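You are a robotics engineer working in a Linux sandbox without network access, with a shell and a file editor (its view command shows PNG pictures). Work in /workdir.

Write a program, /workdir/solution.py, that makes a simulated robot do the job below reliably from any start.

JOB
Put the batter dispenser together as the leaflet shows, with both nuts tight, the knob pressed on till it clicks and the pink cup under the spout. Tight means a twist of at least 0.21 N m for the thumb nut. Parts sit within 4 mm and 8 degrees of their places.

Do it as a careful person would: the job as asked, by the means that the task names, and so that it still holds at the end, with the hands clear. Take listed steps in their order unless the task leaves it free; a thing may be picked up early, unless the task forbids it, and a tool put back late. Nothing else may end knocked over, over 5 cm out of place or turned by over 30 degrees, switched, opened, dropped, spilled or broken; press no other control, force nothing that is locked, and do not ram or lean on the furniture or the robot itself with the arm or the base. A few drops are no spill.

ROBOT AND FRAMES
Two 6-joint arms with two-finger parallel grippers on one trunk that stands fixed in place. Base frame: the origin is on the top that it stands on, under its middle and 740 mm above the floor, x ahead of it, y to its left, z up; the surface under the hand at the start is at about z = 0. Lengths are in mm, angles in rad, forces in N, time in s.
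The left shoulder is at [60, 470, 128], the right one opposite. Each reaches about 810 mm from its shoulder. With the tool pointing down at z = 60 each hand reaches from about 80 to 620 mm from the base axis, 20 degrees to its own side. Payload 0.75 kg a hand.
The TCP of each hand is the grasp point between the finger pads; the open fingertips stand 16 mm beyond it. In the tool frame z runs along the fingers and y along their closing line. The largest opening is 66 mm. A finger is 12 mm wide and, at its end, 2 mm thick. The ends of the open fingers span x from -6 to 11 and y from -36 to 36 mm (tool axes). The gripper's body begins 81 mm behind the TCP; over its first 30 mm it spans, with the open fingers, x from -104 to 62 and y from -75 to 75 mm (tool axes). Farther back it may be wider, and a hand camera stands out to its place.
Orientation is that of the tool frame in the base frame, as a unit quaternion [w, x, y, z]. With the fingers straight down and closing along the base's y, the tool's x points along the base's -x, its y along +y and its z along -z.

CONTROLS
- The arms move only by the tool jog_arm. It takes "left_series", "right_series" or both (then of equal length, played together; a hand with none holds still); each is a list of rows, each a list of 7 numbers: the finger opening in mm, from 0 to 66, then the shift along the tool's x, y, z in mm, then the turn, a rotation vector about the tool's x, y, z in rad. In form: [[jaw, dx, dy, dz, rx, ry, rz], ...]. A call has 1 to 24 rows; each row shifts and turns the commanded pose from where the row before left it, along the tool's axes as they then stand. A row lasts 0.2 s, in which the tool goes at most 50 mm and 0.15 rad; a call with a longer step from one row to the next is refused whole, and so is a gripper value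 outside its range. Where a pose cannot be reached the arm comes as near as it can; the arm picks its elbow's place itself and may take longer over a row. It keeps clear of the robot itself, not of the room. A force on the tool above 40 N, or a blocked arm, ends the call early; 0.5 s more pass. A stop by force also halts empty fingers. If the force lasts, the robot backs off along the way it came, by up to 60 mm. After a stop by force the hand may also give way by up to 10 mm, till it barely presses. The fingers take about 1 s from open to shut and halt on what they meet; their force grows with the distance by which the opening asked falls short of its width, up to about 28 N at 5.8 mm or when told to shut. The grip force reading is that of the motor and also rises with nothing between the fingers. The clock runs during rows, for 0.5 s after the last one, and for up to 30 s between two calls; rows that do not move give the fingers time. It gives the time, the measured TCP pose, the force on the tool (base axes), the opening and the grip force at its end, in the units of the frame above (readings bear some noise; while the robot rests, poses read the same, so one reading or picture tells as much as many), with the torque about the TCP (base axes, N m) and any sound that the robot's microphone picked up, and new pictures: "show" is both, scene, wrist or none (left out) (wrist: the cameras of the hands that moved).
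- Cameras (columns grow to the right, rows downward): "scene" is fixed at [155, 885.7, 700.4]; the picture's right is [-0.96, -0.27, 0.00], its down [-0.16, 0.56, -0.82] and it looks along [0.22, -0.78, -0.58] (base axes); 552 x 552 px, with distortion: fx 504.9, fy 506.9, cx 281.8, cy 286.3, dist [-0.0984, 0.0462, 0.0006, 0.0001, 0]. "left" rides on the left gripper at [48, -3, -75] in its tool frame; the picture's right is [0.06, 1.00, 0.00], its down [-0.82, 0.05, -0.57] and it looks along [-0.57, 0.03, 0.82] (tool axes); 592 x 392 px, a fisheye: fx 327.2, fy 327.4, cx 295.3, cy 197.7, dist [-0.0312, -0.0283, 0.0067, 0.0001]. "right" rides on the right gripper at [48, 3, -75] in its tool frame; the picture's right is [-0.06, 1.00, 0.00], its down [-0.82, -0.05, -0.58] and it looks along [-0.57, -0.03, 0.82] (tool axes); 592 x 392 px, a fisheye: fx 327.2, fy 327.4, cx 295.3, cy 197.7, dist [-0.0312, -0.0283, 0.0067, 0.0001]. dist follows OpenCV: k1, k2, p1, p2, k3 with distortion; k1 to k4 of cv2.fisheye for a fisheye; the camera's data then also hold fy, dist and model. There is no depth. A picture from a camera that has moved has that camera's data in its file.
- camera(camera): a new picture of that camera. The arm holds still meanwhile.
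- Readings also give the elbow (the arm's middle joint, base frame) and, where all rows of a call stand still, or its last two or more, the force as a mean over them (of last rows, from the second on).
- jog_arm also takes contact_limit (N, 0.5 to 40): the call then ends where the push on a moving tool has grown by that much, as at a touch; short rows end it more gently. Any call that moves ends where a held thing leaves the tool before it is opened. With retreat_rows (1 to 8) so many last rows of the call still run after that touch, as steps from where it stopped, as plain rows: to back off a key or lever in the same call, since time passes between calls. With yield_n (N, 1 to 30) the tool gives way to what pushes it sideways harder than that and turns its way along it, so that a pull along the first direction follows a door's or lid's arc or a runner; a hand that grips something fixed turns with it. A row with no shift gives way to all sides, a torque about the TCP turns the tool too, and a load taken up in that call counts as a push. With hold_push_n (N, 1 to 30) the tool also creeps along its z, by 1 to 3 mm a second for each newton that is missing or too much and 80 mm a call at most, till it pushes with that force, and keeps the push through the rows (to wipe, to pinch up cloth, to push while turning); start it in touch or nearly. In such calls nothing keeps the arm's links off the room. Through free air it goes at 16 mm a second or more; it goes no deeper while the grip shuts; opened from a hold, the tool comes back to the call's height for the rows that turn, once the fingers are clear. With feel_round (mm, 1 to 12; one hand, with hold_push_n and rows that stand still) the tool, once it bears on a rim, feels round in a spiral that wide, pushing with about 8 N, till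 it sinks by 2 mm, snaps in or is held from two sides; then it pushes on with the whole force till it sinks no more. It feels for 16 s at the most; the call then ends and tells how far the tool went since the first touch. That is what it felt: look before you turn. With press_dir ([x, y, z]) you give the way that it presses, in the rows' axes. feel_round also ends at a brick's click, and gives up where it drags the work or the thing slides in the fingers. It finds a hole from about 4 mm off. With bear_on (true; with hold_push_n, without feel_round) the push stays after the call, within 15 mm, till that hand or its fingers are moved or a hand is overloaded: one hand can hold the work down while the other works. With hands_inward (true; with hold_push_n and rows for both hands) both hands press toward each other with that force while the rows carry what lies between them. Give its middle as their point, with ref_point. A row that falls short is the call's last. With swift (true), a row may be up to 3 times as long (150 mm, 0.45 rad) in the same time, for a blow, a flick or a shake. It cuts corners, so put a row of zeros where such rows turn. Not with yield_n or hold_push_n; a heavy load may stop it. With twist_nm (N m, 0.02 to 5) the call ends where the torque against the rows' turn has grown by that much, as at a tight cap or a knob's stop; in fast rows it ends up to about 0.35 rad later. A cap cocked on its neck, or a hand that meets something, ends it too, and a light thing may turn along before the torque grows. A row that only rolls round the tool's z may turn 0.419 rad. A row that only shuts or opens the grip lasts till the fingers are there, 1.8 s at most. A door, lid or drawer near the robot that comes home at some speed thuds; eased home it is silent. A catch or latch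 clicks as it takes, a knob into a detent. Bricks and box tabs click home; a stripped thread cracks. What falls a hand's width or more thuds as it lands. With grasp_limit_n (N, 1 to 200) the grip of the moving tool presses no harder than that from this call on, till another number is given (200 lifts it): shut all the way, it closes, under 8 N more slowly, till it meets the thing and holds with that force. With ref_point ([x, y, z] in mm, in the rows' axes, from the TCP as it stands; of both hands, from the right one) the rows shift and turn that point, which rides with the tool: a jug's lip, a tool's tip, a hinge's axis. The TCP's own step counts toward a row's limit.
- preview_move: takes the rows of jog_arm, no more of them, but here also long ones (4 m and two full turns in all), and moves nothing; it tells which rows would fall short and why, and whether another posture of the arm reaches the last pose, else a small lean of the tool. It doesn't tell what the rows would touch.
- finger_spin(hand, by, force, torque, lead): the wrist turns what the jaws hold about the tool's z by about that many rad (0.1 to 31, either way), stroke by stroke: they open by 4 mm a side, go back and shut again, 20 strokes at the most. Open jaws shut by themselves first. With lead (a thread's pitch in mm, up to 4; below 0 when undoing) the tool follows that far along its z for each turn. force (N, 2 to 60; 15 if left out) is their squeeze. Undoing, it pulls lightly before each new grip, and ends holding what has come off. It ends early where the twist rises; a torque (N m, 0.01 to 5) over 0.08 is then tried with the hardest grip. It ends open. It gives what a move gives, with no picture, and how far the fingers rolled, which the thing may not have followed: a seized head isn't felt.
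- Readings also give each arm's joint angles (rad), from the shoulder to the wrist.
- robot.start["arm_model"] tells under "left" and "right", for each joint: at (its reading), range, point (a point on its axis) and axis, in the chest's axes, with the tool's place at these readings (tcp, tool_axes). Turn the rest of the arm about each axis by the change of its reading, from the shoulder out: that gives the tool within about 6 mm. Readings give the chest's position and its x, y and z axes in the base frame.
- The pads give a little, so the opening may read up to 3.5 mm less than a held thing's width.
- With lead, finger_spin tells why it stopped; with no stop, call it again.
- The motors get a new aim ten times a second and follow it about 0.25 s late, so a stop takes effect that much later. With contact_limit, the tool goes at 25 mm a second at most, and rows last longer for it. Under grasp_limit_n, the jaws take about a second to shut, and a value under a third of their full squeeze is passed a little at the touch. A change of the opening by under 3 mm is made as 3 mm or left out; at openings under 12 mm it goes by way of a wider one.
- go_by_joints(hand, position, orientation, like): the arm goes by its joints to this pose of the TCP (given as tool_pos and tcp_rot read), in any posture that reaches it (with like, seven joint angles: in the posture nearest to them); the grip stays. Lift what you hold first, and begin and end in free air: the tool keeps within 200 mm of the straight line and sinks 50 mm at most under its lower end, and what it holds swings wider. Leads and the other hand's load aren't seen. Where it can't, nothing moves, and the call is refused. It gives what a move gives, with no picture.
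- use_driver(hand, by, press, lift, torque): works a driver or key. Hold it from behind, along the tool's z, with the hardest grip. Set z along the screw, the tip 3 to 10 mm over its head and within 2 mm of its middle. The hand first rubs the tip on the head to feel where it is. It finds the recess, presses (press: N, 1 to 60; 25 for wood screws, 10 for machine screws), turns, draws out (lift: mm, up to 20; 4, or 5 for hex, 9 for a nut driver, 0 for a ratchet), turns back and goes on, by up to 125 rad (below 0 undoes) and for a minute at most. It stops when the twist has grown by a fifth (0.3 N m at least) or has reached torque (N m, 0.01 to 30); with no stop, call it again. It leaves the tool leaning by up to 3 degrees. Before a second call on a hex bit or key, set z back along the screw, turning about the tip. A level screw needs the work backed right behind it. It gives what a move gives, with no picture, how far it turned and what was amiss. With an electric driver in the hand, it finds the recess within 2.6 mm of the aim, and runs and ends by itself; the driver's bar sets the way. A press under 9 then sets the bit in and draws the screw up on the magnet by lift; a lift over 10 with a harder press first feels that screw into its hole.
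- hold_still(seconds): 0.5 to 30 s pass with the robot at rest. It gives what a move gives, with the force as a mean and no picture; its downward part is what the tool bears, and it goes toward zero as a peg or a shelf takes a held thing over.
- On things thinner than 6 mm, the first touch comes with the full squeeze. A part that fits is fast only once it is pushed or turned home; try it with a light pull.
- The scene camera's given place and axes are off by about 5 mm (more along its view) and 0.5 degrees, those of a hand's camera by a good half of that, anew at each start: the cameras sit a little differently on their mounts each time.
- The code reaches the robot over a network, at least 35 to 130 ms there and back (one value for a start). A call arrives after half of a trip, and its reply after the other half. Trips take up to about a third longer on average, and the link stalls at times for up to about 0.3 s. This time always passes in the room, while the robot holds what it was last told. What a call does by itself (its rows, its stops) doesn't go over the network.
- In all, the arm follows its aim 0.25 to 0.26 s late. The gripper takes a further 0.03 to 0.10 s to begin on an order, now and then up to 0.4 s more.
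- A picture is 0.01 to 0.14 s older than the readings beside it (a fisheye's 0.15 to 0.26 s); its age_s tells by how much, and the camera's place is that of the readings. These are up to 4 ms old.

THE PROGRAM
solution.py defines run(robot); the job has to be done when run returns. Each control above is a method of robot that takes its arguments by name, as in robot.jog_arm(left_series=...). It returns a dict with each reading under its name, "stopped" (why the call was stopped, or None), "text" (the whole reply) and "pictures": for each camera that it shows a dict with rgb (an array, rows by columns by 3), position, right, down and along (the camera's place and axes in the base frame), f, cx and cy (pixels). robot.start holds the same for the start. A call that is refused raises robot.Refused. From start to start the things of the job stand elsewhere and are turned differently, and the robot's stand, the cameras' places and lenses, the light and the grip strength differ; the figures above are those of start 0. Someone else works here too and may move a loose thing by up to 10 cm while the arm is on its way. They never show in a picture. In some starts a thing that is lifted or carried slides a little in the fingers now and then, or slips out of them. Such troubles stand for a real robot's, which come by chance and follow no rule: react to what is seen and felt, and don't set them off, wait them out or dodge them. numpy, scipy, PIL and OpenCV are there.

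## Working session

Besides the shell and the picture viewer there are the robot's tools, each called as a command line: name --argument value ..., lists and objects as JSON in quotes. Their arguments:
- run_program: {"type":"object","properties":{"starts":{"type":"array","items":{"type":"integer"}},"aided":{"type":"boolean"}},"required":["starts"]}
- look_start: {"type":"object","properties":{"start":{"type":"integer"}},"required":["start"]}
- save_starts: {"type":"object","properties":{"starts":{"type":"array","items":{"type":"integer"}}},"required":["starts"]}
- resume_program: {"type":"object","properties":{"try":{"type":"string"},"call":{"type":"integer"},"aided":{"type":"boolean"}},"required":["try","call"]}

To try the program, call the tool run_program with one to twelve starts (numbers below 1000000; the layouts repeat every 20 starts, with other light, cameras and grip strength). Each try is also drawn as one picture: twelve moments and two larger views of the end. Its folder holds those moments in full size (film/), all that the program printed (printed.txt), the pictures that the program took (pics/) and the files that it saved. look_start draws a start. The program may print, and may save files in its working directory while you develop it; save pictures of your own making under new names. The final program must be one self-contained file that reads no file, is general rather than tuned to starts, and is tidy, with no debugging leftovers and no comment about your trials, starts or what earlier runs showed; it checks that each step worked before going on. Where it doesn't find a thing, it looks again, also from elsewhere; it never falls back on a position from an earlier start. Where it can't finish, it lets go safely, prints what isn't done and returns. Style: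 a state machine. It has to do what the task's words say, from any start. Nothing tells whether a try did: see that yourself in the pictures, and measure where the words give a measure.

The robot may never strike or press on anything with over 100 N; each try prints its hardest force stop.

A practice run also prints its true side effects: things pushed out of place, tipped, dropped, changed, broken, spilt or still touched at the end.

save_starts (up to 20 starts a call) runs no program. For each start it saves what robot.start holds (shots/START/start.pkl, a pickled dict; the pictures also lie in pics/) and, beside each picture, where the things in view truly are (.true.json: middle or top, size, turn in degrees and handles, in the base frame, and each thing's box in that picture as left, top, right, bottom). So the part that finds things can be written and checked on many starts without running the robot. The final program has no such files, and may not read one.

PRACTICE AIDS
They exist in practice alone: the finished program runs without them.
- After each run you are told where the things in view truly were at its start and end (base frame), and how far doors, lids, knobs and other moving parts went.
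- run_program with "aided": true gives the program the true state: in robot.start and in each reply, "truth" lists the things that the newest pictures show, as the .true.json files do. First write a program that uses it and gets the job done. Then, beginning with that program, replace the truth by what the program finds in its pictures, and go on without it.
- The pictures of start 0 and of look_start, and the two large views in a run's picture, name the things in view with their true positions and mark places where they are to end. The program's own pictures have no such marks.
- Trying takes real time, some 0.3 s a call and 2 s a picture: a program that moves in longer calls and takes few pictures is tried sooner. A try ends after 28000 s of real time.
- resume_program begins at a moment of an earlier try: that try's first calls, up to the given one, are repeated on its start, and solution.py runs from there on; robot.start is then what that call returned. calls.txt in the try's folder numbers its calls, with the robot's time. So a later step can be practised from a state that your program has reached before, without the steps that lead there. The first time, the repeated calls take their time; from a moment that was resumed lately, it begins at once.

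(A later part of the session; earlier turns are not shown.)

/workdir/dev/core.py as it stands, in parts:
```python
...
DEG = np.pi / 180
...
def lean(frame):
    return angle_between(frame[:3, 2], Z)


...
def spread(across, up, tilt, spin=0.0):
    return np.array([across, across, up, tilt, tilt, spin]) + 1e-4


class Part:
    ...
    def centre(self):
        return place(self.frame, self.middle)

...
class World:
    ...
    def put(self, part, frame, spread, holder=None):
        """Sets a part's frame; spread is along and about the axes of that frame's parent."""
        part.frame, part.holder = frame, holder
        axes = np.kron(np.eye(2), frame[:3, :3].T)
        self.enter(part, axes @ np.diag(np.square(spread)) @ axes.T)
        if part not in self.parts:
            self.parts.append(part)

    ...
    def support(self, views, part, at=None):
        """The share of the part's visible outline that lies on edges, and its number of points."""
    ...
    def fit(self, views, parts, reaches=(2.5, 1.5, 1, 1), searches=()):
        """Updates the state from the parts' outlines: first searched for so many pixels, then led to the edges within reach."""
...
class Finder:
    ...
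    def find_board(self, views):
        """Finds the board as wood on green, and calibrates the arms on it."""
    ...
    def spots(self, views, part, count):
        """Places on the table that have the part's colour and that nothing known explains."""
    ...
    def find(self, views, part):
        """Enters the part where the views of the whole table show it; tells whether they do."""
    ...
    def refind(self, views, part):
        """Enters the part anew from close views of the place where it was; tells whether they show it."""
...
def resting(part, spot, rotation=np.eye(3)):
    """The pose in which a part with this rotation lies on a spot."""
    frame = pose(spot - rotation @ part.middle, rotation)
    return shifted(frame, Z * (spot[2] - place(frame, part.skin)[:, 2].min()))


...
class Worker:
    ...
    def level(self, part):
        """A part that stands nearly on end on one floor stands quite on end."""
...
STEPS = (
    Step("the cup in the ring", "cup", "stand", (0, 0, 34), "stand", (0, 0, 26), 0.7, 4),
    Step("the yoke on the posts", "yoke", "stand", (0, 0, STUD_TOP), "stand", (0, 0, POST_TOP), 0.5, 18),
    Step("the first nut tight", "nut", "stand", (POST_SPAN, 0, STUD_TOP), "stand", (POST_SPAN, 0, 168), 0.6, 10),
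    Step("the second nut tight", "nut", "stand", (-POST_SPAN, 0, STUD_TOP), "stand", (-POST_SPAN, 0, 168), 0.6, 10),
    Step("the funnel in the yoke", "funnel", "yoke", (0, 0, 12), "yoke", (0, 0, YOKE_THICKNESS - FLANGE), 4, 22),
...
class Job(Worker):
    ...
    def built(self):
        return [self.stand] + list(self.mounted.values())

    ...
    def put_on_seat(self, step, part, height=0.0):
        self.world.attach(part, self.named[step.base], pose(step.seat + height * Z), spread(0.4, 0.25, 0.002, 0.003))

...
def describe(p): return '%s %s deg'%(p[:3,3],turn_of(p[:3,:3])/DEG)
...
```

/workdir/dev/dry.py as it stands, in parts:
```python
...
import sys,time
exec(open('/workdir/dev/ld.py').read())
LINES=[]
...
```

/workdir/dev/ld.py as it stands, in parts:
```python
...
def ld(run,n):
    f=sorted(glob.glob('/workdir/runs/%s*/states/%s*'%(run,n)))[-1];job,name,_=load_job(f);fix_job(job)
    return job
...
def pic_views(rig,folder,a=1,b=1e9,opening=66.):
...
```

```bash
cd /workdir; cat src/86_skills.py; cat dev/ld.py; cat runs/066_start2050/printed.txt
```

```text
# ----------------------------------------------------------------------------- skills

# The left hand's places (x, y, heading in degrees) for looking over the board, and over the rest of the table.
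LOOKOUTS = ((210, 390, -90), (170, 150, -30), (330, 110, -70), (290, 260, 10), (410, 280, -50), (470, 400, -95))
FURTHER_LOOKOUTS = ((470, 170, -10), (300, 330, 60), (200, 260, -150), (110, 270, -100))
JOINT_FRICTION = 6.0


class Worker:
    """Looks at parts, takes them and sets them down."""

    def __init__(self, robot):
        self.world, self.board = World(), Part("board")
        self.rig, self.finder = Rig(robot, self.world), Finder(self.world, self.board)
        self.planner = Planner(self.rig, self.board)

    def load(self, hand):
        return next((part for part in self.world.parts if part.holder is hand), None)

    def gets_to(self, hand, goal, jaw, make_way=True):
        """Travels to a posture if there is a free route, sending the other hand home if it is empty and in the way."""
        route, other = self.planner.space(hand, max(jaw, hand.opening)).route(hand.joints, goal), self.rig.other(hand)
        if route is None:
            in_way = make_way and not self.load(other) and travel(other.joints, other.home) > 40
            return in_way and self.gets_to(other, other.home, other.jaw, False) and self.gets_to(hand, goal, jaw, False)
        hand.jaw, hand.trail = jaw, [hand.joints] + route
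        self.rig.move({hand: route})
        hand.recall_command()
        return True

    def go(self, hand, goal, jaw=None):
        if not self.gets_to(hand, goal, hand.jaw if jaw is None else jaw):
            raise Trouble("no free route for the %s hand" % hand.name)

    def reach(self, hand, tool, jaw=None):
        goal = min(hand.postures(tool), key=discomfort, default=None)
        if goal is None:
            raise Trouble("a pose is out of reach")
        self.go(hand, goal, jaw)

    def park(self, *hands):
        for hand in hands:
            if travel(hand.joints, hand.home) > 40:
                self.go(hand, hand.home)

    def look_round(self, lookouts, variant):
        """Pictures of the table, from places that change with the variant."""
        views, swerve = [], turn(Z * 2.4 * variant) @ X * min(variant, 1)
        self.park(*self.rig.hands)
        for hand in self.rig.hands:
            for x, y, yaw in lookouts:
                tool = pose((x + 30 * swerve[0], (y + 30 * swerve[1]) * hand.side, 290), facing((yaw + 15 * swerve[0]) * hand.side * DEG))
                space = self.planner.space(hand, WIDEST)
                paths = (space.along([shifted(tool, rise * Z)], 25) for rise in (0, 45, 80))
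                if any(path and self.gets_to(hand, path[0], WIDEST) for path in paths):
                    views.append(self.rig.picture(hand))
            self.park(hand)
        return views

    def watch(self, hands, focus, parts, avoid=(), **options):
        """Takes one of the free hands to where it sees the parts well; returns that hand, or None."""
        choices = {hand: self.planner.viewpoint(hand, focus, parts, avoid, **options) for hand in hands}
        hand = max(hands, key=lambda each: choices[each][0])
        score, posture = choices[hand]
        return hand if score > 0 and self.gets_to(hand, posture, WIDEST) else None

    def close_looks(self, part):
        """Pictures of a part from two sides; where none is free, the hands are cleared and look from farther off."""
        views, near = [], max(140, 2.2 * part.reach)
        for _ in range(3):
            hand = self.watch(self.rig.hands, part.centre(), [part], [view.eye for view in views], radius=part.reach,
                              distances=(near, near + 45, near + 110), slopes=(20, 32, 45, 60))
            if hand:
                views.append(self.rig.picture(hand))
            else:
                self.park(*self.rig.hands)
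                near += 50
            if len(views) == 2:
                break
        return views

    def inspect(self, part):
        """Makes sure from near how a part lies; tells whether it is there."""
        views = self.close_looks(part)
        found = bool(views) and self.finder.refind(views, part)
        if found:
            saved, support = self.world.snapshot(), self.world.support(views, part)[0]
            self.level(part)
            self.world.fit(views, [part])
            log("   levelled %.2f -> %.2f" % (support, self.world.support(views, part)[0]))
            if self.world.support(views, part)[0] < support - 0.3:
                self.world.restore(saved, views)
            debug_views(self, views, [part])
        return found

    def seek(self, views, part):
        """Looks from near at the places that have the colour of a part which the views did not make out."""
        for _, spot in self.finder.spots(views, part, 2):
            if part.frame is None:
                self.world.put(part, resting(part, spot + Z * self.finder.floor(spot)), spread(5, 5, 0.1))
                if not self.inspect(part):
                    self.world.lose(part)

    def level(self, part):
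        """A part that stands nearly on end on one floor stands quite on end."""
        up = np.sign(part.frame[2, 2])
        foot = place(part.frame, part.skin[up * part.skin[:, 2] < (up * part.skin[:, 2]).min() + 1])
        if part.name == "stand":
            if lean(part.frame) < 2 * DEG:
                self.world.put(part, levelled(part.frame), spread(2, 0.2, 0.0007, 0.01))
        elif part.name in SMALL and abs(part.frame[2, 2]) > np.cos(12 * DEG) and abs(self.finder.floor(foot) - foot[:, 2].mean()).max() < 4:
            spot = np.r_[part.centre()[:2], self.finder.floor(foot).max()]
            self.world.put(part, resting(part, spot, np.diag([1, up, up])), spread(1, 0.5, 0.002))
        elif part.name != "yoke":
            self.world.put(part, righted(part.frame), spread(1, 1, 0.01))

    def follow(self, views, parts, near, far=None):
        """Refits parts of which the first may have moved a little, or else by more; returns its support, 0 if it is not seen."""
        fits = []
        for doubt, searches in ((near, (5,)), (far, (24, 4))):
            if doubt is not None and max([support for support, _ in fits], default=0) < CLEARLY_SEEN:
                saved = self.world.snapshot()
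                self.world.loosen(parts[0], doubt)
                self.world.fit(views, parts, searches=searches)
                support, count = self.world.support(views, parts[0])
                log("   follow", parts[0].name, searches[0], round(support, 2), count, np.array([100 * self.world.support([v], p)[0] for p in parts for v in views]).round())
                debug_views(self, views, parts)
                if support > parts[0].least_support() and count > 12:
                    fits.append((support - 0.002 * searches[0], self.world.snapshot()))
                self.world.restore(saved, views)
        if not fits:
            return 0.0
        support, snapshot = max(fits, key=lambda fit: fit[0])
        self.world.restore(snapshot, views)
        return support

    def look(self, hands):
        return [self.rig.picture(hand) for hand in hands]

    def grips(self, hand, part):
        return max(part.grip.width - 6, 0.8) < hand.opening < part.grip.width + 4

    def close_in(self, part, hand, hold):
        """Brings the open fingers round a part, looking at it on the way."""
        rig = self.rig
        self.reach(hand, backed(part.frame @ hold, APPROACH), gape(part.grip))
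        for distance in (22, 5):
            before = part.centre()
            seen = self.follow(self.look([hand]), [part], spread(1, 0.3, 0.003, 0.005), spread(8, 0.5, 0.005, 0.05))
            if not seen or norm(part.centre() - before) > 7:
                raise Trouble("the %s is not where it was" % part.name)
            tool = part.frame @ hold
            rig.settle(hand, backed(tool, max(distance, min(norm(hand.now()[:3, 3] - tool[:3, 3]) - 8, 35))), tolerance=1.5, tries=4)
            rig.glide(hand, backed(tool, distance))
        if rig.settle(hand, tool, part.grip.depth * Z) > 4:
            raise Trouble("the fingers do not get round the %s" % part.name)

    def grasp(self, part, hand, hold):
        self.park(self.rig.other(hand))
        self.close_in(part, hand, hold)
        self.rig.set_jaws([hand], 0, part.grip.force)
        log("   grip opening %.1f" % hand.opening)
        if not self.grips(hand, part):
            raise Trouble("the fingers missed the %s" % part.name)
        frame = inverse(hand.now()) @ part.frame
        self.world.put(part, shifted(frame, -Y * (frame @ hold)[1, 3]), spread(0.5, 0.5, 0.01, 0.01), hand)

    def follow_load(self, part, eyes, others=()):
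        """Refits a held part, and the things near it, from new pictures."""
        views = self.look(eyes)
        if part.name == "spring":
            self.finder.find_coils(views[0], part, 0.05)
        if not self.grips(part.holder, part) or not self.follow(views, [part, *others], spread(1, 1, 0.03, 0.01), spread(4, 4, 0.15, 0.05)):
            raise Trouble("the %s has slipped" % part.name)
        log("   in hand", describe(part.frame))
        return views

    def refind_load(self, part):
        """Looks with both hands how a part now sits in the fingers; tells whether they see it."""
        hand, before = part.holder, part.frame
        at, pads = hand.now() @ before, place(hand.now(), part.grip.depth * Z)
        eye = self.watch([self.rig.other(hand)], place(at, part.middle), [part], [place(hand.now(), hand.mount[:3, 3])], radius=part.reach)
        views = self.look(filter(None, (hand, eye)))
        if part.name == "spring" and any(self.finder.find_coils(views[0], part, tilt) > 0.62 for tilt in (0.05, 0.25, 0.25)):
            return True
        turns = [hand.now()[:3, 1] * angle for angle in range(-60, 61, 12)] + [hand.now()[:3, 0] * angle for angle in (-22, -11, 11, 22)]
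        guesses = [(-0.002 * norm(vector), turned(at, turn(vector * DEG), pads)) for vector in turns]
        found = self.finder.choose(views, part, guesses, (24, 8, 4))
        self.world.put(part, inverse(hand.now()) @ part.frame if found else before, spread(1, 1, 0.02, 0.02), hand)
        return bool(found)

    def let_go(self, hand, opening):
        """Opens the fingers and draws them back."""
        part = self.load(hand)
        if part:
            self.world.put(part, hand.now() @ part.frame, spread(1, 1, 0.02, 0.01))
        self.rig.set_jaws([hand], opening)
        self.withdraw(hand)

    def retreat(self, hand, shifts, stride):
        """Makes the first of some short moves that ends with room round the hand, or else the roomiest."""
        space, gaps = self.planner.space(hand), []
        for shift in shifts:
            joints = hand.posture_near(shifted(hand.now(), shift), hand.joints, margin=0.05)
            gaps.append(min(space.gap(joints), 4) if joints is not None and abs(joints - hand.joints).max() < 1 else -np.inf)
        if max(gaps) > -np.inf:
            self.rig.glide(hand, shifted(hand.now(), shifts[np.argmax(gaps)]), stride)

    def withdraw(self, hand):
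        self.retreat(hand, [-share * APPROACH * hand.now()[:3, 2] for share in (1, 0.75, 0.55)], 10)

    def rise(self, hand, height):
        self.retreat(hand, [share * height * Z for share in (1, 0.7, 0.4)], 15)

    def lower(self, part, mouth, seat, guided=0.0, enough=-2.5, hardest=12.0):
        """Lowers a held part from mouth toward seat till it bears, or till its height over the seat is small enough.
        Below the height guided, the part is left to find its own way sideways."""
        hand, last = part.holder, -np.inf
        foot, span = part.frame[:3, 3], max(mouth[2, 3] - seat[2, 3], 1.0)
        for _ in range(40):
            here, push = place(hand.now(), foot), max(-hand.strain(foot)[2], hand.force[2] - JOINT_FRICTION)
            height = here[2] - seat[2, 3]
            log("     lower h %.1f push %.1f off" % (height, push), (here - blend(seat, mouth, np.clip(height / span, 0, 1))[:3, 3])[:2], hand.force)
            if height < enough or push > 1.45 * hardest or (push > min(hardest, 3.5 if height < 2 else 7) and last - height < 0.7):
                break
            step = min(3.5 if height > span - 3 else np.clip((height - 3) / 2, 3, 14), max(1.2 * hardest - max(push, 0), 1.5))
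            at = blend(seat, mouth, np.clip((height - step) / span, 0, 1))
            at[2, 3], last = here[2] - step, height
            if height < guided:
                at[:2, 3] += np.clip(here - at[:3, 3], -1.5, 1.5)[:2]
            self.rig.move({hand: [hand.correction(at @ inverse(part.frame), foot, 0.05, 0.9)]}, 10, free=False)

    def stand_on_board(self, part, rest):
        """Sets a held part down in a resting pose."""
        hand = part.holder
        self.reach(hand, shifted(rest, LIFT * Z) @ inverse(part.frame))
        self.follow([self.rig.picture(hand)], [part, self.board], spread(1, 1, 0.03, 0.01), spread(4, 4, 0.15, 0.05))
        self.rig.glide(hand, shifted(rest, 9 * Z) @ inverse(part.frame))
        self.rig.settle(hand, shifted(rest, 5 * Z) @ inverse(part.frame), part.frame[:3, 3], 1.5, 0.03, 5)
        self.lower(part, shifted(rest, 5 * Z), rest)
        self.let_go(hand, release_gape(part.grip))

    def carry(self, stand, frames, holds):
        """Takes the stand through its poses, a post in each hand. Where a shoulder cannot keep it lifted, that end is dragged."""
        rig, last, load = self.rig, stand.frame, {part: inverse(stand.frame) @ part.frame for part in riders(self.world, stand)}
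        for hand, hold in holds.items():
            self.close_in(stand, hand, hold)
        rig.set_jaws(rig.hands, 0)
        if not all(self.grips(hand, stand) for hand in rig.hands):
            raise Trouble("the fingers missed the posts")
        holds = {hand: inverse(stand.frame) @ hand.now() for hand in rig.hands}
        unloaded = {hand: hand.drift.copy() for hand in rig.hands}
        try:
            rig.move({hand: hand.path_through([shifted(hand.now(), TAKE_UP * Z)]) for hand in rig.hands}, 9)
            for frame, height in [(frame, CARRIED) for frame in (frames[0], *frames)] + [(frames[-1], -5)]:
                tools = {hand: frame @ inverse(last) @ hand.now() for hand in rig.hands}
                for hand, tool in tools.items():
                    tool[2, 3] = min((frame @ holds[hand])[2, 3] + height, hand.now()[2, 3] + hand.spare_lift())
                rig.move({hand: hand.path_through([tool]) for hand, tool in tools.items()}, 7)
                last, misses = frame, np.array([(hand.now() - frame @ hold)[:3, 3] for hand, hold in holds.items()])
                log("   slide", describe(last), insets(self.board, last), misses.ravel(), [hand.force for hand in rig.hands], np.array([(hand.command-hand.joints)[1]*1e3 for hand in rig.hands]))
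                self.world.put(stand, shifted(frame, misses.mean(0) * [1, 1, 0]), spread(4, 1, 0.005, 0.03))
                for part, offset in load.items():
                    self.world.attach(part, stand, offset, spread(0.4, 0.25, 0.002, 0.003))
                if norm(misses[:, :2]).max() > 18:
                    raise Trouble("the stand does not come along")
        finally:
            for hand in rig.hands:
                hand.drift = unloaded[hand]
            rig.relax(*rig.hands)
        log("   carried", [((hand.now() - last @ hold)[:3, 3], hand.force, hand.opening) for hand, hold in holds.items()])
        rig.set_jaws(rig.hands, gape(stand.grip))
        for hand in rig.hands:
            self.withdraw(hand)


import sys,glob,os,pickle
sys.path.insert(0,'/workdir/dev');os.chdir('/tmp')
import core
from core import *
core.log=lambda *a:print(*a)
def ld(run,n):
    f=sorted(glob.glob('/workdir/runs/%s*/states/%s*'%(run,n)))[-1];job,name,_=load_job(f);fix_job(job)
    return job
def big(j,v,parts,c,s=5,H=270):
    im=cv2.resize((255*(v.rgb[...,::-1]/255.)**0.55).astype(np.uint8),None,fx=s,fy=s,interpolation=cv2.INTER_CUBIC)
    for q in parts:
        P,uv,n=j.world.visible(v,q)
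        if len(P):
            r,g=v.edges(uv,n,1);ok=(abs(r)<0.9)&(g>3)
            for u,o in zip((uv+.5)*s-.5,ok): cv2.circle(im,tuple(int(x) for x in np.round(u*16)),20,(0,255,0) if o else (0,0,255),-1,cv2.LINE_AA,4)
    x,y=(np.clip(v.project(c),0,[591,391])*s).astype(int);pad=cv2.copyMakeBorder(im,H,H,H,H,0)
    return pad[y:y+2*H,x:x+2*H][::-1,::-1]
import json
def pic_views(rig,folder,a=1,b=1e9,opening=66.):
    out=[]
    for f in sorted(glob.glob(folder+'/pics/*.json'),key=lambda f:int(os.path.basename(f).split('_')[0])):
        n,h=os.path.basename(f)[:-5].split('_');n=int(n)
        if h=='scene' or not a<=n<=b: continue
        p=json.load(open(f));p['rgb']=cv2.imread(f[:-5]+'.png')[...,::-1].copy();hand=getattr(rig,h)
        tool=camera_pose(p)@inverse(hand.nominal_mount)
        q=min(hand.postures(tool,False) ,key=discomfort)
        q=hand.read_posture(q,tool[:3,3],tool[:3,:3],(0.05,0.0001))
        v=View(p,hand,{hand:q,rig.other(hand):rig.other(hand).home},{h:opening for h in rig.hands});v.n=n;out.append(v)
    return out
Trouble in ready_stand: the stand does not come along
Trouble in approach: a move was stopped: stopped in row 12 (left hand): the held thing left the tool; the commanded pose is now the measured one
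Trouble in pick: the yoke has slipped
Trouble in next_step: the knob is not in sight
Trouble in next_step: the knob is not in sight
Trouble in next_step: the knob is not in sight
Trouble in next_step: the knob is not in sight
Trouble in next_step: the knob is not in sight
Trouble in choose_grasp: there is no way to take the knob
Trouble in next_step: the knob is not in sight
Trouble in next_step: the knob is not in sight
Trouble in next_step: the knob is not in sight
Trouble in next_step: the knob is not in sight
Trouble in next_step: the knob is not in sight
Twist measured on the nuts: 0.38 and 0.40 N m.
Not done: the knob pressed on
```

```bash
cd /workdir; cat src/60_world.py | head -230; ls runs/066_start2050/pics | grep png | sed -n '/^10[3-9]/p;/^11[0-5]/p' | tr '\n' ' '; ls runs/*/states -d | tail -30
```

```text
# ------------------------------------------------------------------------ the world

SEEN, PROPPED_SEEN, CLEARLY_SEEN = 0.47, 0.55, 0.72


def spread(across, up, tilt, spin=0.0):
    return np.array([across, across, up, tilt, tilt, spin]) + 1e-4


class Part:
    """A rigid thing. Its frame is given in the world, or in the tool of the arm that holds it; its mark is the middle of its colour."""

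    def __init__(self, name):
        self.name, self.solids, self.grip = name, SOLIDS[name](), GRIPS.get(name, [None])[0]
        self.skin = np.vstack([solid.skin(5 if self.grip else 12) for solid in self.solids])
        self.middle = (self.skin.min(0) + self.skin.max(0)) / 2
        self.reach, self.mark = norm(self.skin - self.middle).max(), PLUG * Z if name == "rod" else self.middle
        self.frame, self.holder, self.held_solids = None, None, self.solids

    def shape(self):
        return self.solids if self.holder is None else self.held_solids

    def glints(self):
        """A loose spring is known by its texture rather than by its outline."""
        return self.name == "spring" and self.holder is None

    def least_support(self):
        """How much of its outline has to lie on edges where it is expected; a black nut and a spring show less."""
        return SEEN - 0.09 * (self.name in ("nut", "spring"))

    def absorb(self, step):
        self.frame = nudged(self.frame @ pose(self.middle), step) @ pose(-self.middle)

    def pose_at(self, joints):
        return self.frame if self.holder is None else self.holder.tool(joints[self.holder]) @ self.frame

    def centre(self):
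        return place(self.frame, self.middle)

    def spins(self):
        """The turns about its axis that leave the part as it is."""
        count = 2 if self.name in ("stand", "yoke") else 24
        return [pose(0 * Z, turn(Z * 2 * np.pi * i / count)) for i in range(count)]

    def hides(self, at, points, eye):
        points, eye = local(at, points), local(at, eye)
        way = unit(points - eye)
        near = norm(np.cross(way, self.middle - eye)) < self.reach
        hidden = np.zeros(len(points), bool)
        if near.any():
            hidden[near] = np.any([solid.hides(points[near], eye) for solid in self.shape()], 0)
        return hidden

    def outline(self, at, eye, spacing):
        """Points, spacing rad apart, and tangents of the outline that the part does not hide itself."""
        step = spacing * max(norm(local(at, eye) - self.middle), 60)
        points, tangents = joined([solid.outline(local(at, eye), step) for solid in self.shape()])
        points, tangents = place(at, points), tangents @ at[:3, :3].T
        shown = ~self.hides(at, points, eye)
        return points[shown], tangents[shown]


class World:
    """Kalman filter over the arms' corrections and the parts' poses."""

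    def __init__(self):
        self.slots, self.covariance, self.parts = {}, np.zeros((0, 0)), []

    def enter(self, item, spread):
        """Gives an item of the state a fresh uncertainty, a vector of spreads or a covariance."""
        size = len(self.covariance)
        if item not in self.slots:
            self.slots[item] = np.arange(size, size + len(spread))
            self.covariance = np.pad(self.covariance, (0, len(spread)))
        self.covariance[self.slots[item]] = self.covariance[:, self.slots[item]] = 0
        self.loosen(item, spread)

    def loosen(self, item, spread):
        spread = np.asarray(spread, float)
        self.covariance[np.ix_(self.slots[item], self.slots[item])] += np.diag(spread ** 2) if spread.ndim == 1 else spread

    def loosen_together(self, parts, spread):
        """Allows for a common motion of some parts, about the first one's origin and along the world's axes."""
        motion = twists(pose(parts[0].frame[:3, 3])) * spread
        steps = np.vstack([twists(inverse(part.frame @ pose(part.middle))) @ motion for part in parts])
        slots = np.concatenate([self.slots[part] for part in parts])
        self.covariance[np.ix_(slots, slots)] += steps @ steps.T

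    def put(self, part, frame, spread, holder=None):
        """Sets a part's frame; spread is along and about the axes of that frame's parent."""
        part.frame, part.holder = frame, holder
        axes = np.kron(np.eye(2), frame[:3, :3].T)
        self.enter(part, axes @ np.diag(np.square(spread)) @ axes.T)
        if part not in self.parts:
            self.parts.append(part)

    def attach(self, part, base, offset, spread):
        """Sets a part at an offset from its base, sharing that one's uncertainty."""
        self.put(part, base.frame @ offset, spread)
        link = twists(inverse(part.frame @ pose(part.middle)) @ base.frame @ pose(base.middle))
        own, shared = self.slots[part], link @ self.covariance[self.slots[base]]
        self.covariance[own] += shared
        self.covariance[:, own] += shared.T
        self.loosen(part, shared[:, self.slots[base]] @ link.T)

    def lose(self, part):
        part.frame = part.holder = None
        if part in self.parts:
            self.parts.remove(part)

    def snapshot(self):
        return self.covariance.copy(), list(self.parts), {item: dict(vars(item)) for item in self.slots}

    def restore(self, snapshot, views=()):
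        covariance, self.parts, fields = snapshot[0], list(snapshot[1]), snapshot[2]
        self.covariance[:len(covariance), :len(covariance)] = covariance
        for item, values in fields.items():
            vars(item).update(values)
        for view in views:
            view.locate()

    def visible(self, view, part, at=None, spacing=3.0):
        """Points, pixels and normals of the part's outline, as far as nothing hides it."""
        points, tangents = part.outline(part.pose_at(view.joints) if at is None else at, view.eye, spacing / view.focal[0])
        pixels, normals = view.normals(points, tangents)
        shown = sample(view.free, pixels) > 0.99
        shown[shown] = self.in_sight(view.owner, view.eye, points[shown], part, view.joints, view.openings)
        return points[shown], pixels[shown], normals[shown]

    def in_sight(self, owner, eye, points, but, joints, openings):
        shown = np.ones(len(points), bool)
        for other in self.parts:
            if other is not but and shown.any():
                shown[shown] = ~other.hides(other.pose_at(joints), points[shown] + 3 * Z * (other.name == "board"), eye)
        for arm in joints:
            if arm is not owner and shown.any():
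                shown[shown] = ~arm_hides(arm.links(joints[arm]), openings[arm], points[shown], eye)
        return shown

    def motions(self, view, part):
        """Motion of the part against the camera, for each number of the state."""
        out = np.zeros((6, len(self.covariance)))
        out[:, self.slots[part]] = twists(part.pose_at(view.joints) @ pose(part.middle))
        if part.holder is not None:
            out[:, self.slots[part.holder]] = part.holder.sensitivity(view.joints[part.holder], False)
        out[:, self.slots[view.owner]] -= view.owner.sensitivity(view.joints[view.owner], True)
        return out

    def support(self, views, part, at=None):
        """The share of the part's visible outline that lies on edges, and its number of points."""
        found = []
        for view in views:
            _, pixels, normals = self.visible(view, part, at)
            if len(pixels):
                miss, strength = view.edges(pixels, normals, 1.0)
                found.extend((abs(miss) < 0.9) & (strength > 3))
        return np.mean(found) if found else 0.0, len(found)

    def fit(self, views, parts, reaches=(2.5, 1.5, 1, 1), searches=()):
        """Updates the state from the parts' outlines: first searched for so many pixels, then led to the edges within reach."""
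        items = [item for item in self.slots if not isinstance(item, Part) or item.frame is not None]
        size = len(self.covariance)
        prior = np.linalg.inv(self.covariance)
        shake_prior = np.diag(np.repeat([0.15, 0.0005], 3) ** -2.0)
        total, shakes = np.zeros(size), [np.zeros(6) for _ in views]
        for view in views:
            view.shake = np.eye(4)
            view.locate()
        for reach, search in [(search / 2, search) for search in searches] + [(reach, 0) for reach in reaches]:
            terms = [self.edge_terms(view, parts, reach, search) for view in views]
            step, shake_steps = np.zeros(size), [np.zeros(6) for _ in views]
            for _ in range(3):
                information, pull, backs = prior.copy(), -prior @ total, []
                for rows, shake, shake_step in zip(terms, shakes, shake_steps):
                    both, push = np.zeros((size + 6, size + 6)), np.zeros(size + 6)
                    for slopes, motion, miss, weight in rows:
                        rest = miss - slopes @ (motion @ np.r_[step, shake_step])
                        weight = weight / (1 + (rest / (0.6 * reach)) ** 2) ** (1 if search else 2)
                        both += motion.T @ (slopes.T @ (slopes * weight[:, None])) @ motion
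                        push += motion.T @ (slopes.T @ (weight * miss))
                    ease = np.linalg.inv(both[size:, size:] + shake_prior)
                    link, own = both[:size, size:], push[size:] - shake_prior @ shake
                    information += both[:size, :size] - link @ ease @ link.T
                    pull += push[:size] - link @ ease @ own
                    backs.append((ease, link, own))
                step = np.linalg.solve(information, pull)
                shake_steps = [ease @ (own - link.T @ step) for ease, link, own in backs]
            total += step
            for item in items:
                item.absorb(step[self.slots[item]])
            for view, shake, shake_step in zip(views, shakes, shake_steps):
                shake += shake_step
                view.shake = nudged(view.shake, shake_step)
                view.locate()
        covariance = np.linalg.inv(information)
        self.covariance = (covariance + covariance.T) / 2

    def edge_terms(self, view, parts, reach, search):
        rows = []
        for part in parts:
            points, pixels, normals = self.visible(view, part)
            if len(points) < 8:
                continue
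            if search:
                miss, weight = view.match(pixels, normals, search, part.glints())
            else:
                miss, strength = view.edges(pixels, normals, reach)
                weight = strength / (strength + 8) / reach ** 2 / (1 + len(points) / 120)
            motion = np.c_[self.motions(view, part), -twists(view.pose)]
            rows.append((view.slopes(points, normals), motion, miss, weight))
        return rows


1035_right.png 1036_left.png 1039_right.png 1040_left.png 1043_left.png 1045_left.png 1051_left.png 1053_left.png 1055_left.png 1057_left.png 1059_left.png 1061_left.png 1064_left.png 1067_left.png 1069_left.png 1072_right.png 1074_right.png 1076_right.png 1078_right.png 1080_right.png 1082_right.png 1085_right.png 1088_right.png 1091_right.png 1094_left.png 1096_left.png 1099_left.png 1101_left.png 1103_left.png 1105_left.png 1107_left.png 1109_left.png 1111_left.png 1114_left.png 1116_left.png 1119_right.png 1121_right.png 1123_right.png 1125_right.png 1127_right.png 1130_right.png 1133_right.png 1136_right.png 1139_left.png 1141_left.png 1144_left.png 1146_left.png 1148_left.png 1150_left.png 1152_left.png 1154_left.png 1157_left.png runs/058_start222/states
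runs/058_start223/states
runs/058_start226/states
runs/058_start231/states
runs/058_start233/states
runs/058_start236/states
runs/059_start1200/states
runs/059_start1202/states
runs/059_start1208/states
runs/059_start1209/states
runs/059_start1211/states
runs/059_start1213/states
runs/059_start1216/states
runs/059_start1217/states
runs/061_start1213/states
runs/062_start1213/states
runs/063_start1301/states
runs/063_start1304/states
runs/063_start1307/states
runs/063_start1310/states
runs/063_start1312/states
runs/063_start1314/states
runs/063_start1318/states
runs/063_start1319/states
runs/065_start1408/states
runs/065_start1411/states
runs/065_start1413/states
runs/065_start1416/states
runs/065_start1419/states
runs/065_start2033/states
```

```bash
cd /workdir; cat src/30_parts.py
```

```text
# ---------------------------------------------------------------------------- parts
# A part's frame has its origin in the middle of its foot and z along its axis.

BOARD_HALF, BOARD_TOP = np.array([160.0, 400.0]), 12.0
PLATE_HALF, PLATE_TOP, POST_SPAN, POST_TOP, STUD_TOP = np.array([115.0, 65.0]), 25.0, 95.0, 160.0, 181.0
YOKE_THICKNESS, FLANGE, FUNNEL_TOP, PLUG, COLLAR_TOP, ROD_TOP, LID_SKIRT = 8.0, 95.5, 135.0, 39.0, 102.0, 186.0, 7.5

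LEAFLET_LEAN = 28.7 * DEG

SMALL = ("cup", "nut", "knob", "spring", "lid")
COLOURS = dict(leaflet="pale", stand="pale", yoke="blue", lid="blue", funnel="steel", rod="red", knob="red", cup="pink",
               nut="black", spring="glint")

# The pads take a part at a point that lies depth beyond the TCP, with their tips above low, or by up to rise higher.
# They squeeze with force, across the part's axis or on its ends. To mount the part, they have to lean from its axis
# by one of the pitches (degrees); a grip that has none only serves to move it.
Grip = collections.namedtuple("Grip", "point width depth low rise pitches force on_ends", defaults=[(), 200, False])
GRIPS = {
    "stand": [Grip((POST_SPAN, 0, 148), 16, 0, 100, 0, (25, 35, 45, 55, 65, 75)), Grip((POST_SPAN, 0, 105), 16, 0, 70, 0, (35, 45, 55, 65, 75))],
    "cup": [Grip((0, 0, 26), 48, 3, 11, 4, (0, 15, 30, 45, 55), 8), Grip((0, 0, 8), 40, 8, -50, 4, (), 8)],
    "yoke": [Grip((0, 52.8, 4), 14.4, 10, -2, 5, (0, 15, 30, 40))],
    "nut": [Grip((0, 0, 11.5), 31, 8, 3.5, 7, (0,)), Grip((0, 0, 8.5), 17, 12, -50, 4, on_ends=True)],
    "funnel": [Grip((0, 44.3, 133), 4, -3, 105, 0, (0, 15, 30, 40)), Grip((0, 0, 20), 17.8, 8, -50, 6)],
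    "rod": [Grip((0, 0, 168), 8, 2, 140, 13, (15, 30, 45, 60, 75, 90))] + [Grip((0, 0, height), 8, 2, -50, 13) for height in (125, 72, 14)],
    "spring": [Grip((0, 0, 18), 14.6, 7, 7, 8, (20, 30, 40, 50, 60, 75, 90)), Grip((0, 0, 10), 14.6, 9, 0, 6, (50, 60, 75, 90)),
               Grip((0, 0, 14), 25, 12, -50, 3, (), 3, True)],
    "lid": [Grip((0, 0, 22), 26, 8, 14.5, 0, (15, 25, 35, 45))],
    "knob": [Grip((0, 0, 17), 30, 6, 7, 8, (0, 15, 25, 35, 45, 55)), Grip((0, 0, 12.5), 25, 12, -50, 4, on_ends=True)],
}


def tube(bore, radius, height, at):
    return Lathe([(bore, 0), (radius, 0), (radius, height), (bore, height), (bore, 0)], at)


def board_solids():
    holders = [tube(6.7, 16.6, 26.6, (100, -185, BOARD_TOP)), tube(9.3, 20, 27.8, (60, -300, BOARD_TOP)), tube(0, 3.7, 8, (-20, -185, BOARD_TOP))]
    strips = [Slab((4, 30, 6), (x, 286, BOARD_TOP + 6)) for x in (-77, 47)]
    return [Slab(np.r_[BOARD_HALF, BOARD_TOP / 2], BOARD_TOP / 2 * Z, 1)] + holders + strips


def leaflet_solids():
    prop = Hull([(x, y, z) for x, z in ((2, 2), (2, 294), (165, 90)) for y in (-208, 208)])
    return [Slab((0.5, 210, 148), (0.5, 0, 148)), prop]


def stand_solids():
    post = [(0, PLATE_TOP), (7.9, PLATE_TOP), (7.9, POST_TOP), (3.85, POST_TOP), (3.85, 179.5), (3, STUD_TOP), (0, STUD_TOP)]
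    return [Slab((115, 65, 7.5), 17.5 * Z, 2), tube(21.6, 24.7, 7.5, PLATE_TOP * Z),
            Lathe(post, POST_SPAN * X, soft=(4,)), Lathe(post, -POST_SPAN * X, soft=(4,))]


def cup_solids():
    return [Lathe([(0, 0), (18.4, 0), (23.9, 28.7), (25.25, 29.5), (25, 30.5), (22.7, 30), (17.6, 1.4), (0, 1.4)], soft=(2, 3, 4))]


def yoke_solids():
    return [Lozenge(60, 16, POST_SPAN, 45.6, 4.45, YOKE_THICKNESS)]


def nut_solids():
    return [Lathe([(4.1, 0), (7.9, 0), (7.9, 6.2), (15.5, 6.2), (15.5, 17), (4, 17), (4.1, 0)])]


def funnel_solids():
    return [Lathe([(6, 0), (8.9, 0), (8.9, 31), (45, 79.2), (45, FLANGE), (51, FLANGE), (51, 97.6), (45, 97.6), (45, 133.3), (46.25, 134.6),
                   (44.75, FUNNEL_TOP), (43.8, 134.7), (44, 79), (6, 31), (6, 0)], soft=(2, 3, 8, 9, 10, 12, 13))]


def rod_solids():
    return [Lathe([(0, 0), (3.9, 0), (3.9, 28.9), (8.55, 34.3), (8.55, 44.7), (3.9, 48.7), (3.9, 98.9), (8.85, 98.9),
                   (8.85, COLLAR_TOP), (3.9, COLLAR_TOP), (3.9, 183.8), (2.7, ROD_TOP), (0, ROD_TOP)], soft=(3, 4))]


def coil_solids(phase):
    """The spring as it is seen from very near."""
    turns = np.linspace(0, 7.5, 1000)
    angles = 2 * np.pi * turns + phase
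    return [Wire(np.c_[6.8 * np.cos(angles), 6.8 * np.sin(angles), np.interp(turns, (0.6, 6.9), (0.88, 27.12))], 0.7)]


def spring_solids():
    wire = 0.65 * np.array([(np.cos(angle), np.sin(angle)) for angle in np.arange(9) * np.pi / 4])
    return [Lathe(wire + (6.7, height), soft=range(9)) for height in (1.35, 26.6)] + [Lathe([(7.35, 1.85), (7.35, 25.1)])]


def lid_solids():
    return [Lathe([(4.85, 0), (40.6, 0), (43, LID_SKIRT), (47, LID_SKIRT), (47, 11.5), (12.9, 11.5), (12.9, 29.6), (4.85, 29.6), (4.85, 0)])]


def knob_solids():
    return [Lathe([(0, 16), (4.3, 16), (4.3, 0), (8.9, 0), (8.9, 12), (15, 12), (15, 21.9), (12, 25), (0, 25), (0, 16)], soft=(1,))]


SOLIDS = dict(board=board_solids, leaflet=leaflet_solids, stand=stand_solids, cup=cup_solids, yoke=yoke_solids, nut=nut_solids,
              funnel=funnel_solids, rod=rod_solids, spring=spring_solids, lid=lid_solids, knob=knob_solids)


# -------------------------------------------------------------- the robot's own shape

FINGERTIP, WIDEST, LINK_RADII = 16.0, 66.0, (50.0, 42.0)
HAND_BODY = [Hull.box((-27, 27), (-77, 77), (-112, -76)), Hull.box((25, 63), (-16, 16), (-100, -68)),
             Hull.box((-116, -25), (-28, 28), (-162, -95)), Hull.box((-37, 37), (-36, 36), (-235, -112))]
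FINGER = [(-3, 0, FINGERTIP), (8, 0, FINGERTIP), (-3, 2.5, FINGERTIP), (8, 2.5, FINGERTIP),
          (-28, 4, -43), (24, 4, -43), (-28, 26, -43), (24, 26, -43), (-28, 4, -80), (28, 4, -80), (-28, 27, -80), (28, 27, -80)]


@functools.lru_cache(None)
def finger_hulls(opening):
    return [Hull([(x, side * (opening / 2 + y), z) for x, y, z in FINGER]) for side in (-1, 1)]


def segment_gap(points, a, b):
    share = np.clip((points - a) @ (b - a) / ((b - a) @ (b - a)), 0, 1)
    return norm(points - a - share[:, None] * (b - a))


def arm_hides(frames, opening, points, eye):
    """Which of the points an arm with these link frames hides from the eye."""
    hidden = np.zeros(len(points), bool)
    for hull in finger_hulls(round(opening)) + HAND_BODY:
        hidden |= hull.hides(local(frames[6], points), local(frames[6], eye), 1.5)
    way, far = unit(points - eye), norm(points - eye)
    for a, b, radius in zip(frames[1:3], frames[2:4], LINK_RADII):
        knots = line(a[:3, 3], b[:3, 3], 30)[0] - eye
        along = way @ knots.T
        hidden |= ((norm(knots) ** 2 - along ** 2 < radius ** 2) & (along > 0) & (along < far[:, None])).any(1)
    return hidden


def arm_skin(frames, opening):
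    """Points on an arm with these link frames."""
    points = [place(frames[6], hull.skin(12)) for hull in finger_hulls(round(opening)) + HAND_BODY]
    for a, b, radius in zip(frames[1:3], frames[2:4], LINK_RADII):
        way = b[:3, 3] - a[:3, 3]
        sleeve = Lathe([(0, -radius), (radius, -20), (radius, norm(way) + 20), (0, norm(way) + radius)])
        points.append(place(pose(a[:3, 3], swing(Z, way)), sleeve.skin(25)))
    return np.vstack(points)
```

```bash
cd /workdir; cat > /tmp/k1.py <<'EOF'
exec(open('/workdir/dev/ld.py').read())
import time
j=ld('059_start1213','0000_survey')
R='/workdir/runs/066_start2050'
V=pic_views(j.rig,R,1051,1091)
t=time.time()
print(j.finder.find_board(V), time.time()-t)
for p in j.stock[:2]:
    print(p.name, j.finder.find(V,p), None if p.frame is None else describe(p.frame), time.time()-t)
j.level(j.stand)
parts=[p for p in j.stock]
used=[]
for st in STEPS[:-1]:
    p=next(q for q in j.stock if q.name==st.name and q not in used); used.append(p)
    j.mounted[st]=p; j.put_on_seat(st,p)
j.world.fit(V,j.built())
print([(p.name,round(j.world.support(V,p)[0],2)) for p in j.built()])
k=j.named['knob']
print(j.finder.spots(V,k,3))
print('find',j.finder.find(V,k), None if k.frame is None else (k.centre(),lean(k.frame)/DEG))
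pickle.dump((j,V),open('/tmp/k1.pkl','wb'))
C=pic_views(j.rig,R,1094,1096)
if k.frame is None:
    j.world.put(k,resting(k,np.array([537,210,0.])),spread(5,5,0.1))
print('refind',j.finder.refind(C,k), None if k.frame is None else (k.centre(),lean(k.frame)/DEG))
EOF
OMP_NUM_THREADS=1 timeout 400 python3 /tmp/k1.py 2>&1 | tail -50
```

```text
   board [373.8  29.9  -0. ] [-0.   0.   0.5] deg (np.float64(0.7397737162750218), 4596)
True 3.261514902114868
      stand bonus 0.02 support 0.29 2711 [576.  351.6  95.2] tilt 3
      stand bonus 0.02 support 0.28 2655 [572.1 356.2  98.8] tilt 3
      stand bonus 0.02 support 0.29 2735 [574.8 351.3  96.4] tilt 2
      stand bonus 0.02 support 0.27 2647 [574.4 357.6  93.1] tilt 4
stand False None 16.650676488876343
      leaflet bonus 0.08 support 0.91 696 [694.9 329.2  95.6] tilt 29
      leaflet bonus 0.07 support 0.90 695 [694.3 328.8  96.3] tilt 29
      leaflet bonus 0.06 support 0.90 695 [695.2 326.5  96.1] tilt 29
      leaflet bonus 0.06 support 0.63 745 [675.4 303.7 101.2] tilt 29
      leaflet bonus 0.05 support 0.66 820 [675.5 217.9 102.3] tilt 29
leaflet True [550.8 327.6   6.4] [ 0.1 29.1  0.9] deg 19.702588081359863
Traceback (most recent call last):
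  File "/tmp/k1.py", line 10, in <module>
    j.level(j.stand)
    ~~~~~~~^^^^^^^^^
  File "/workdir/dev/core.py", line 1947, in level
    up = np.sign(part.frame[2, 2])
                 ~~~~~~~~~~^^^^^^
TypeError: 'NoneType' object is not subscriptable
```

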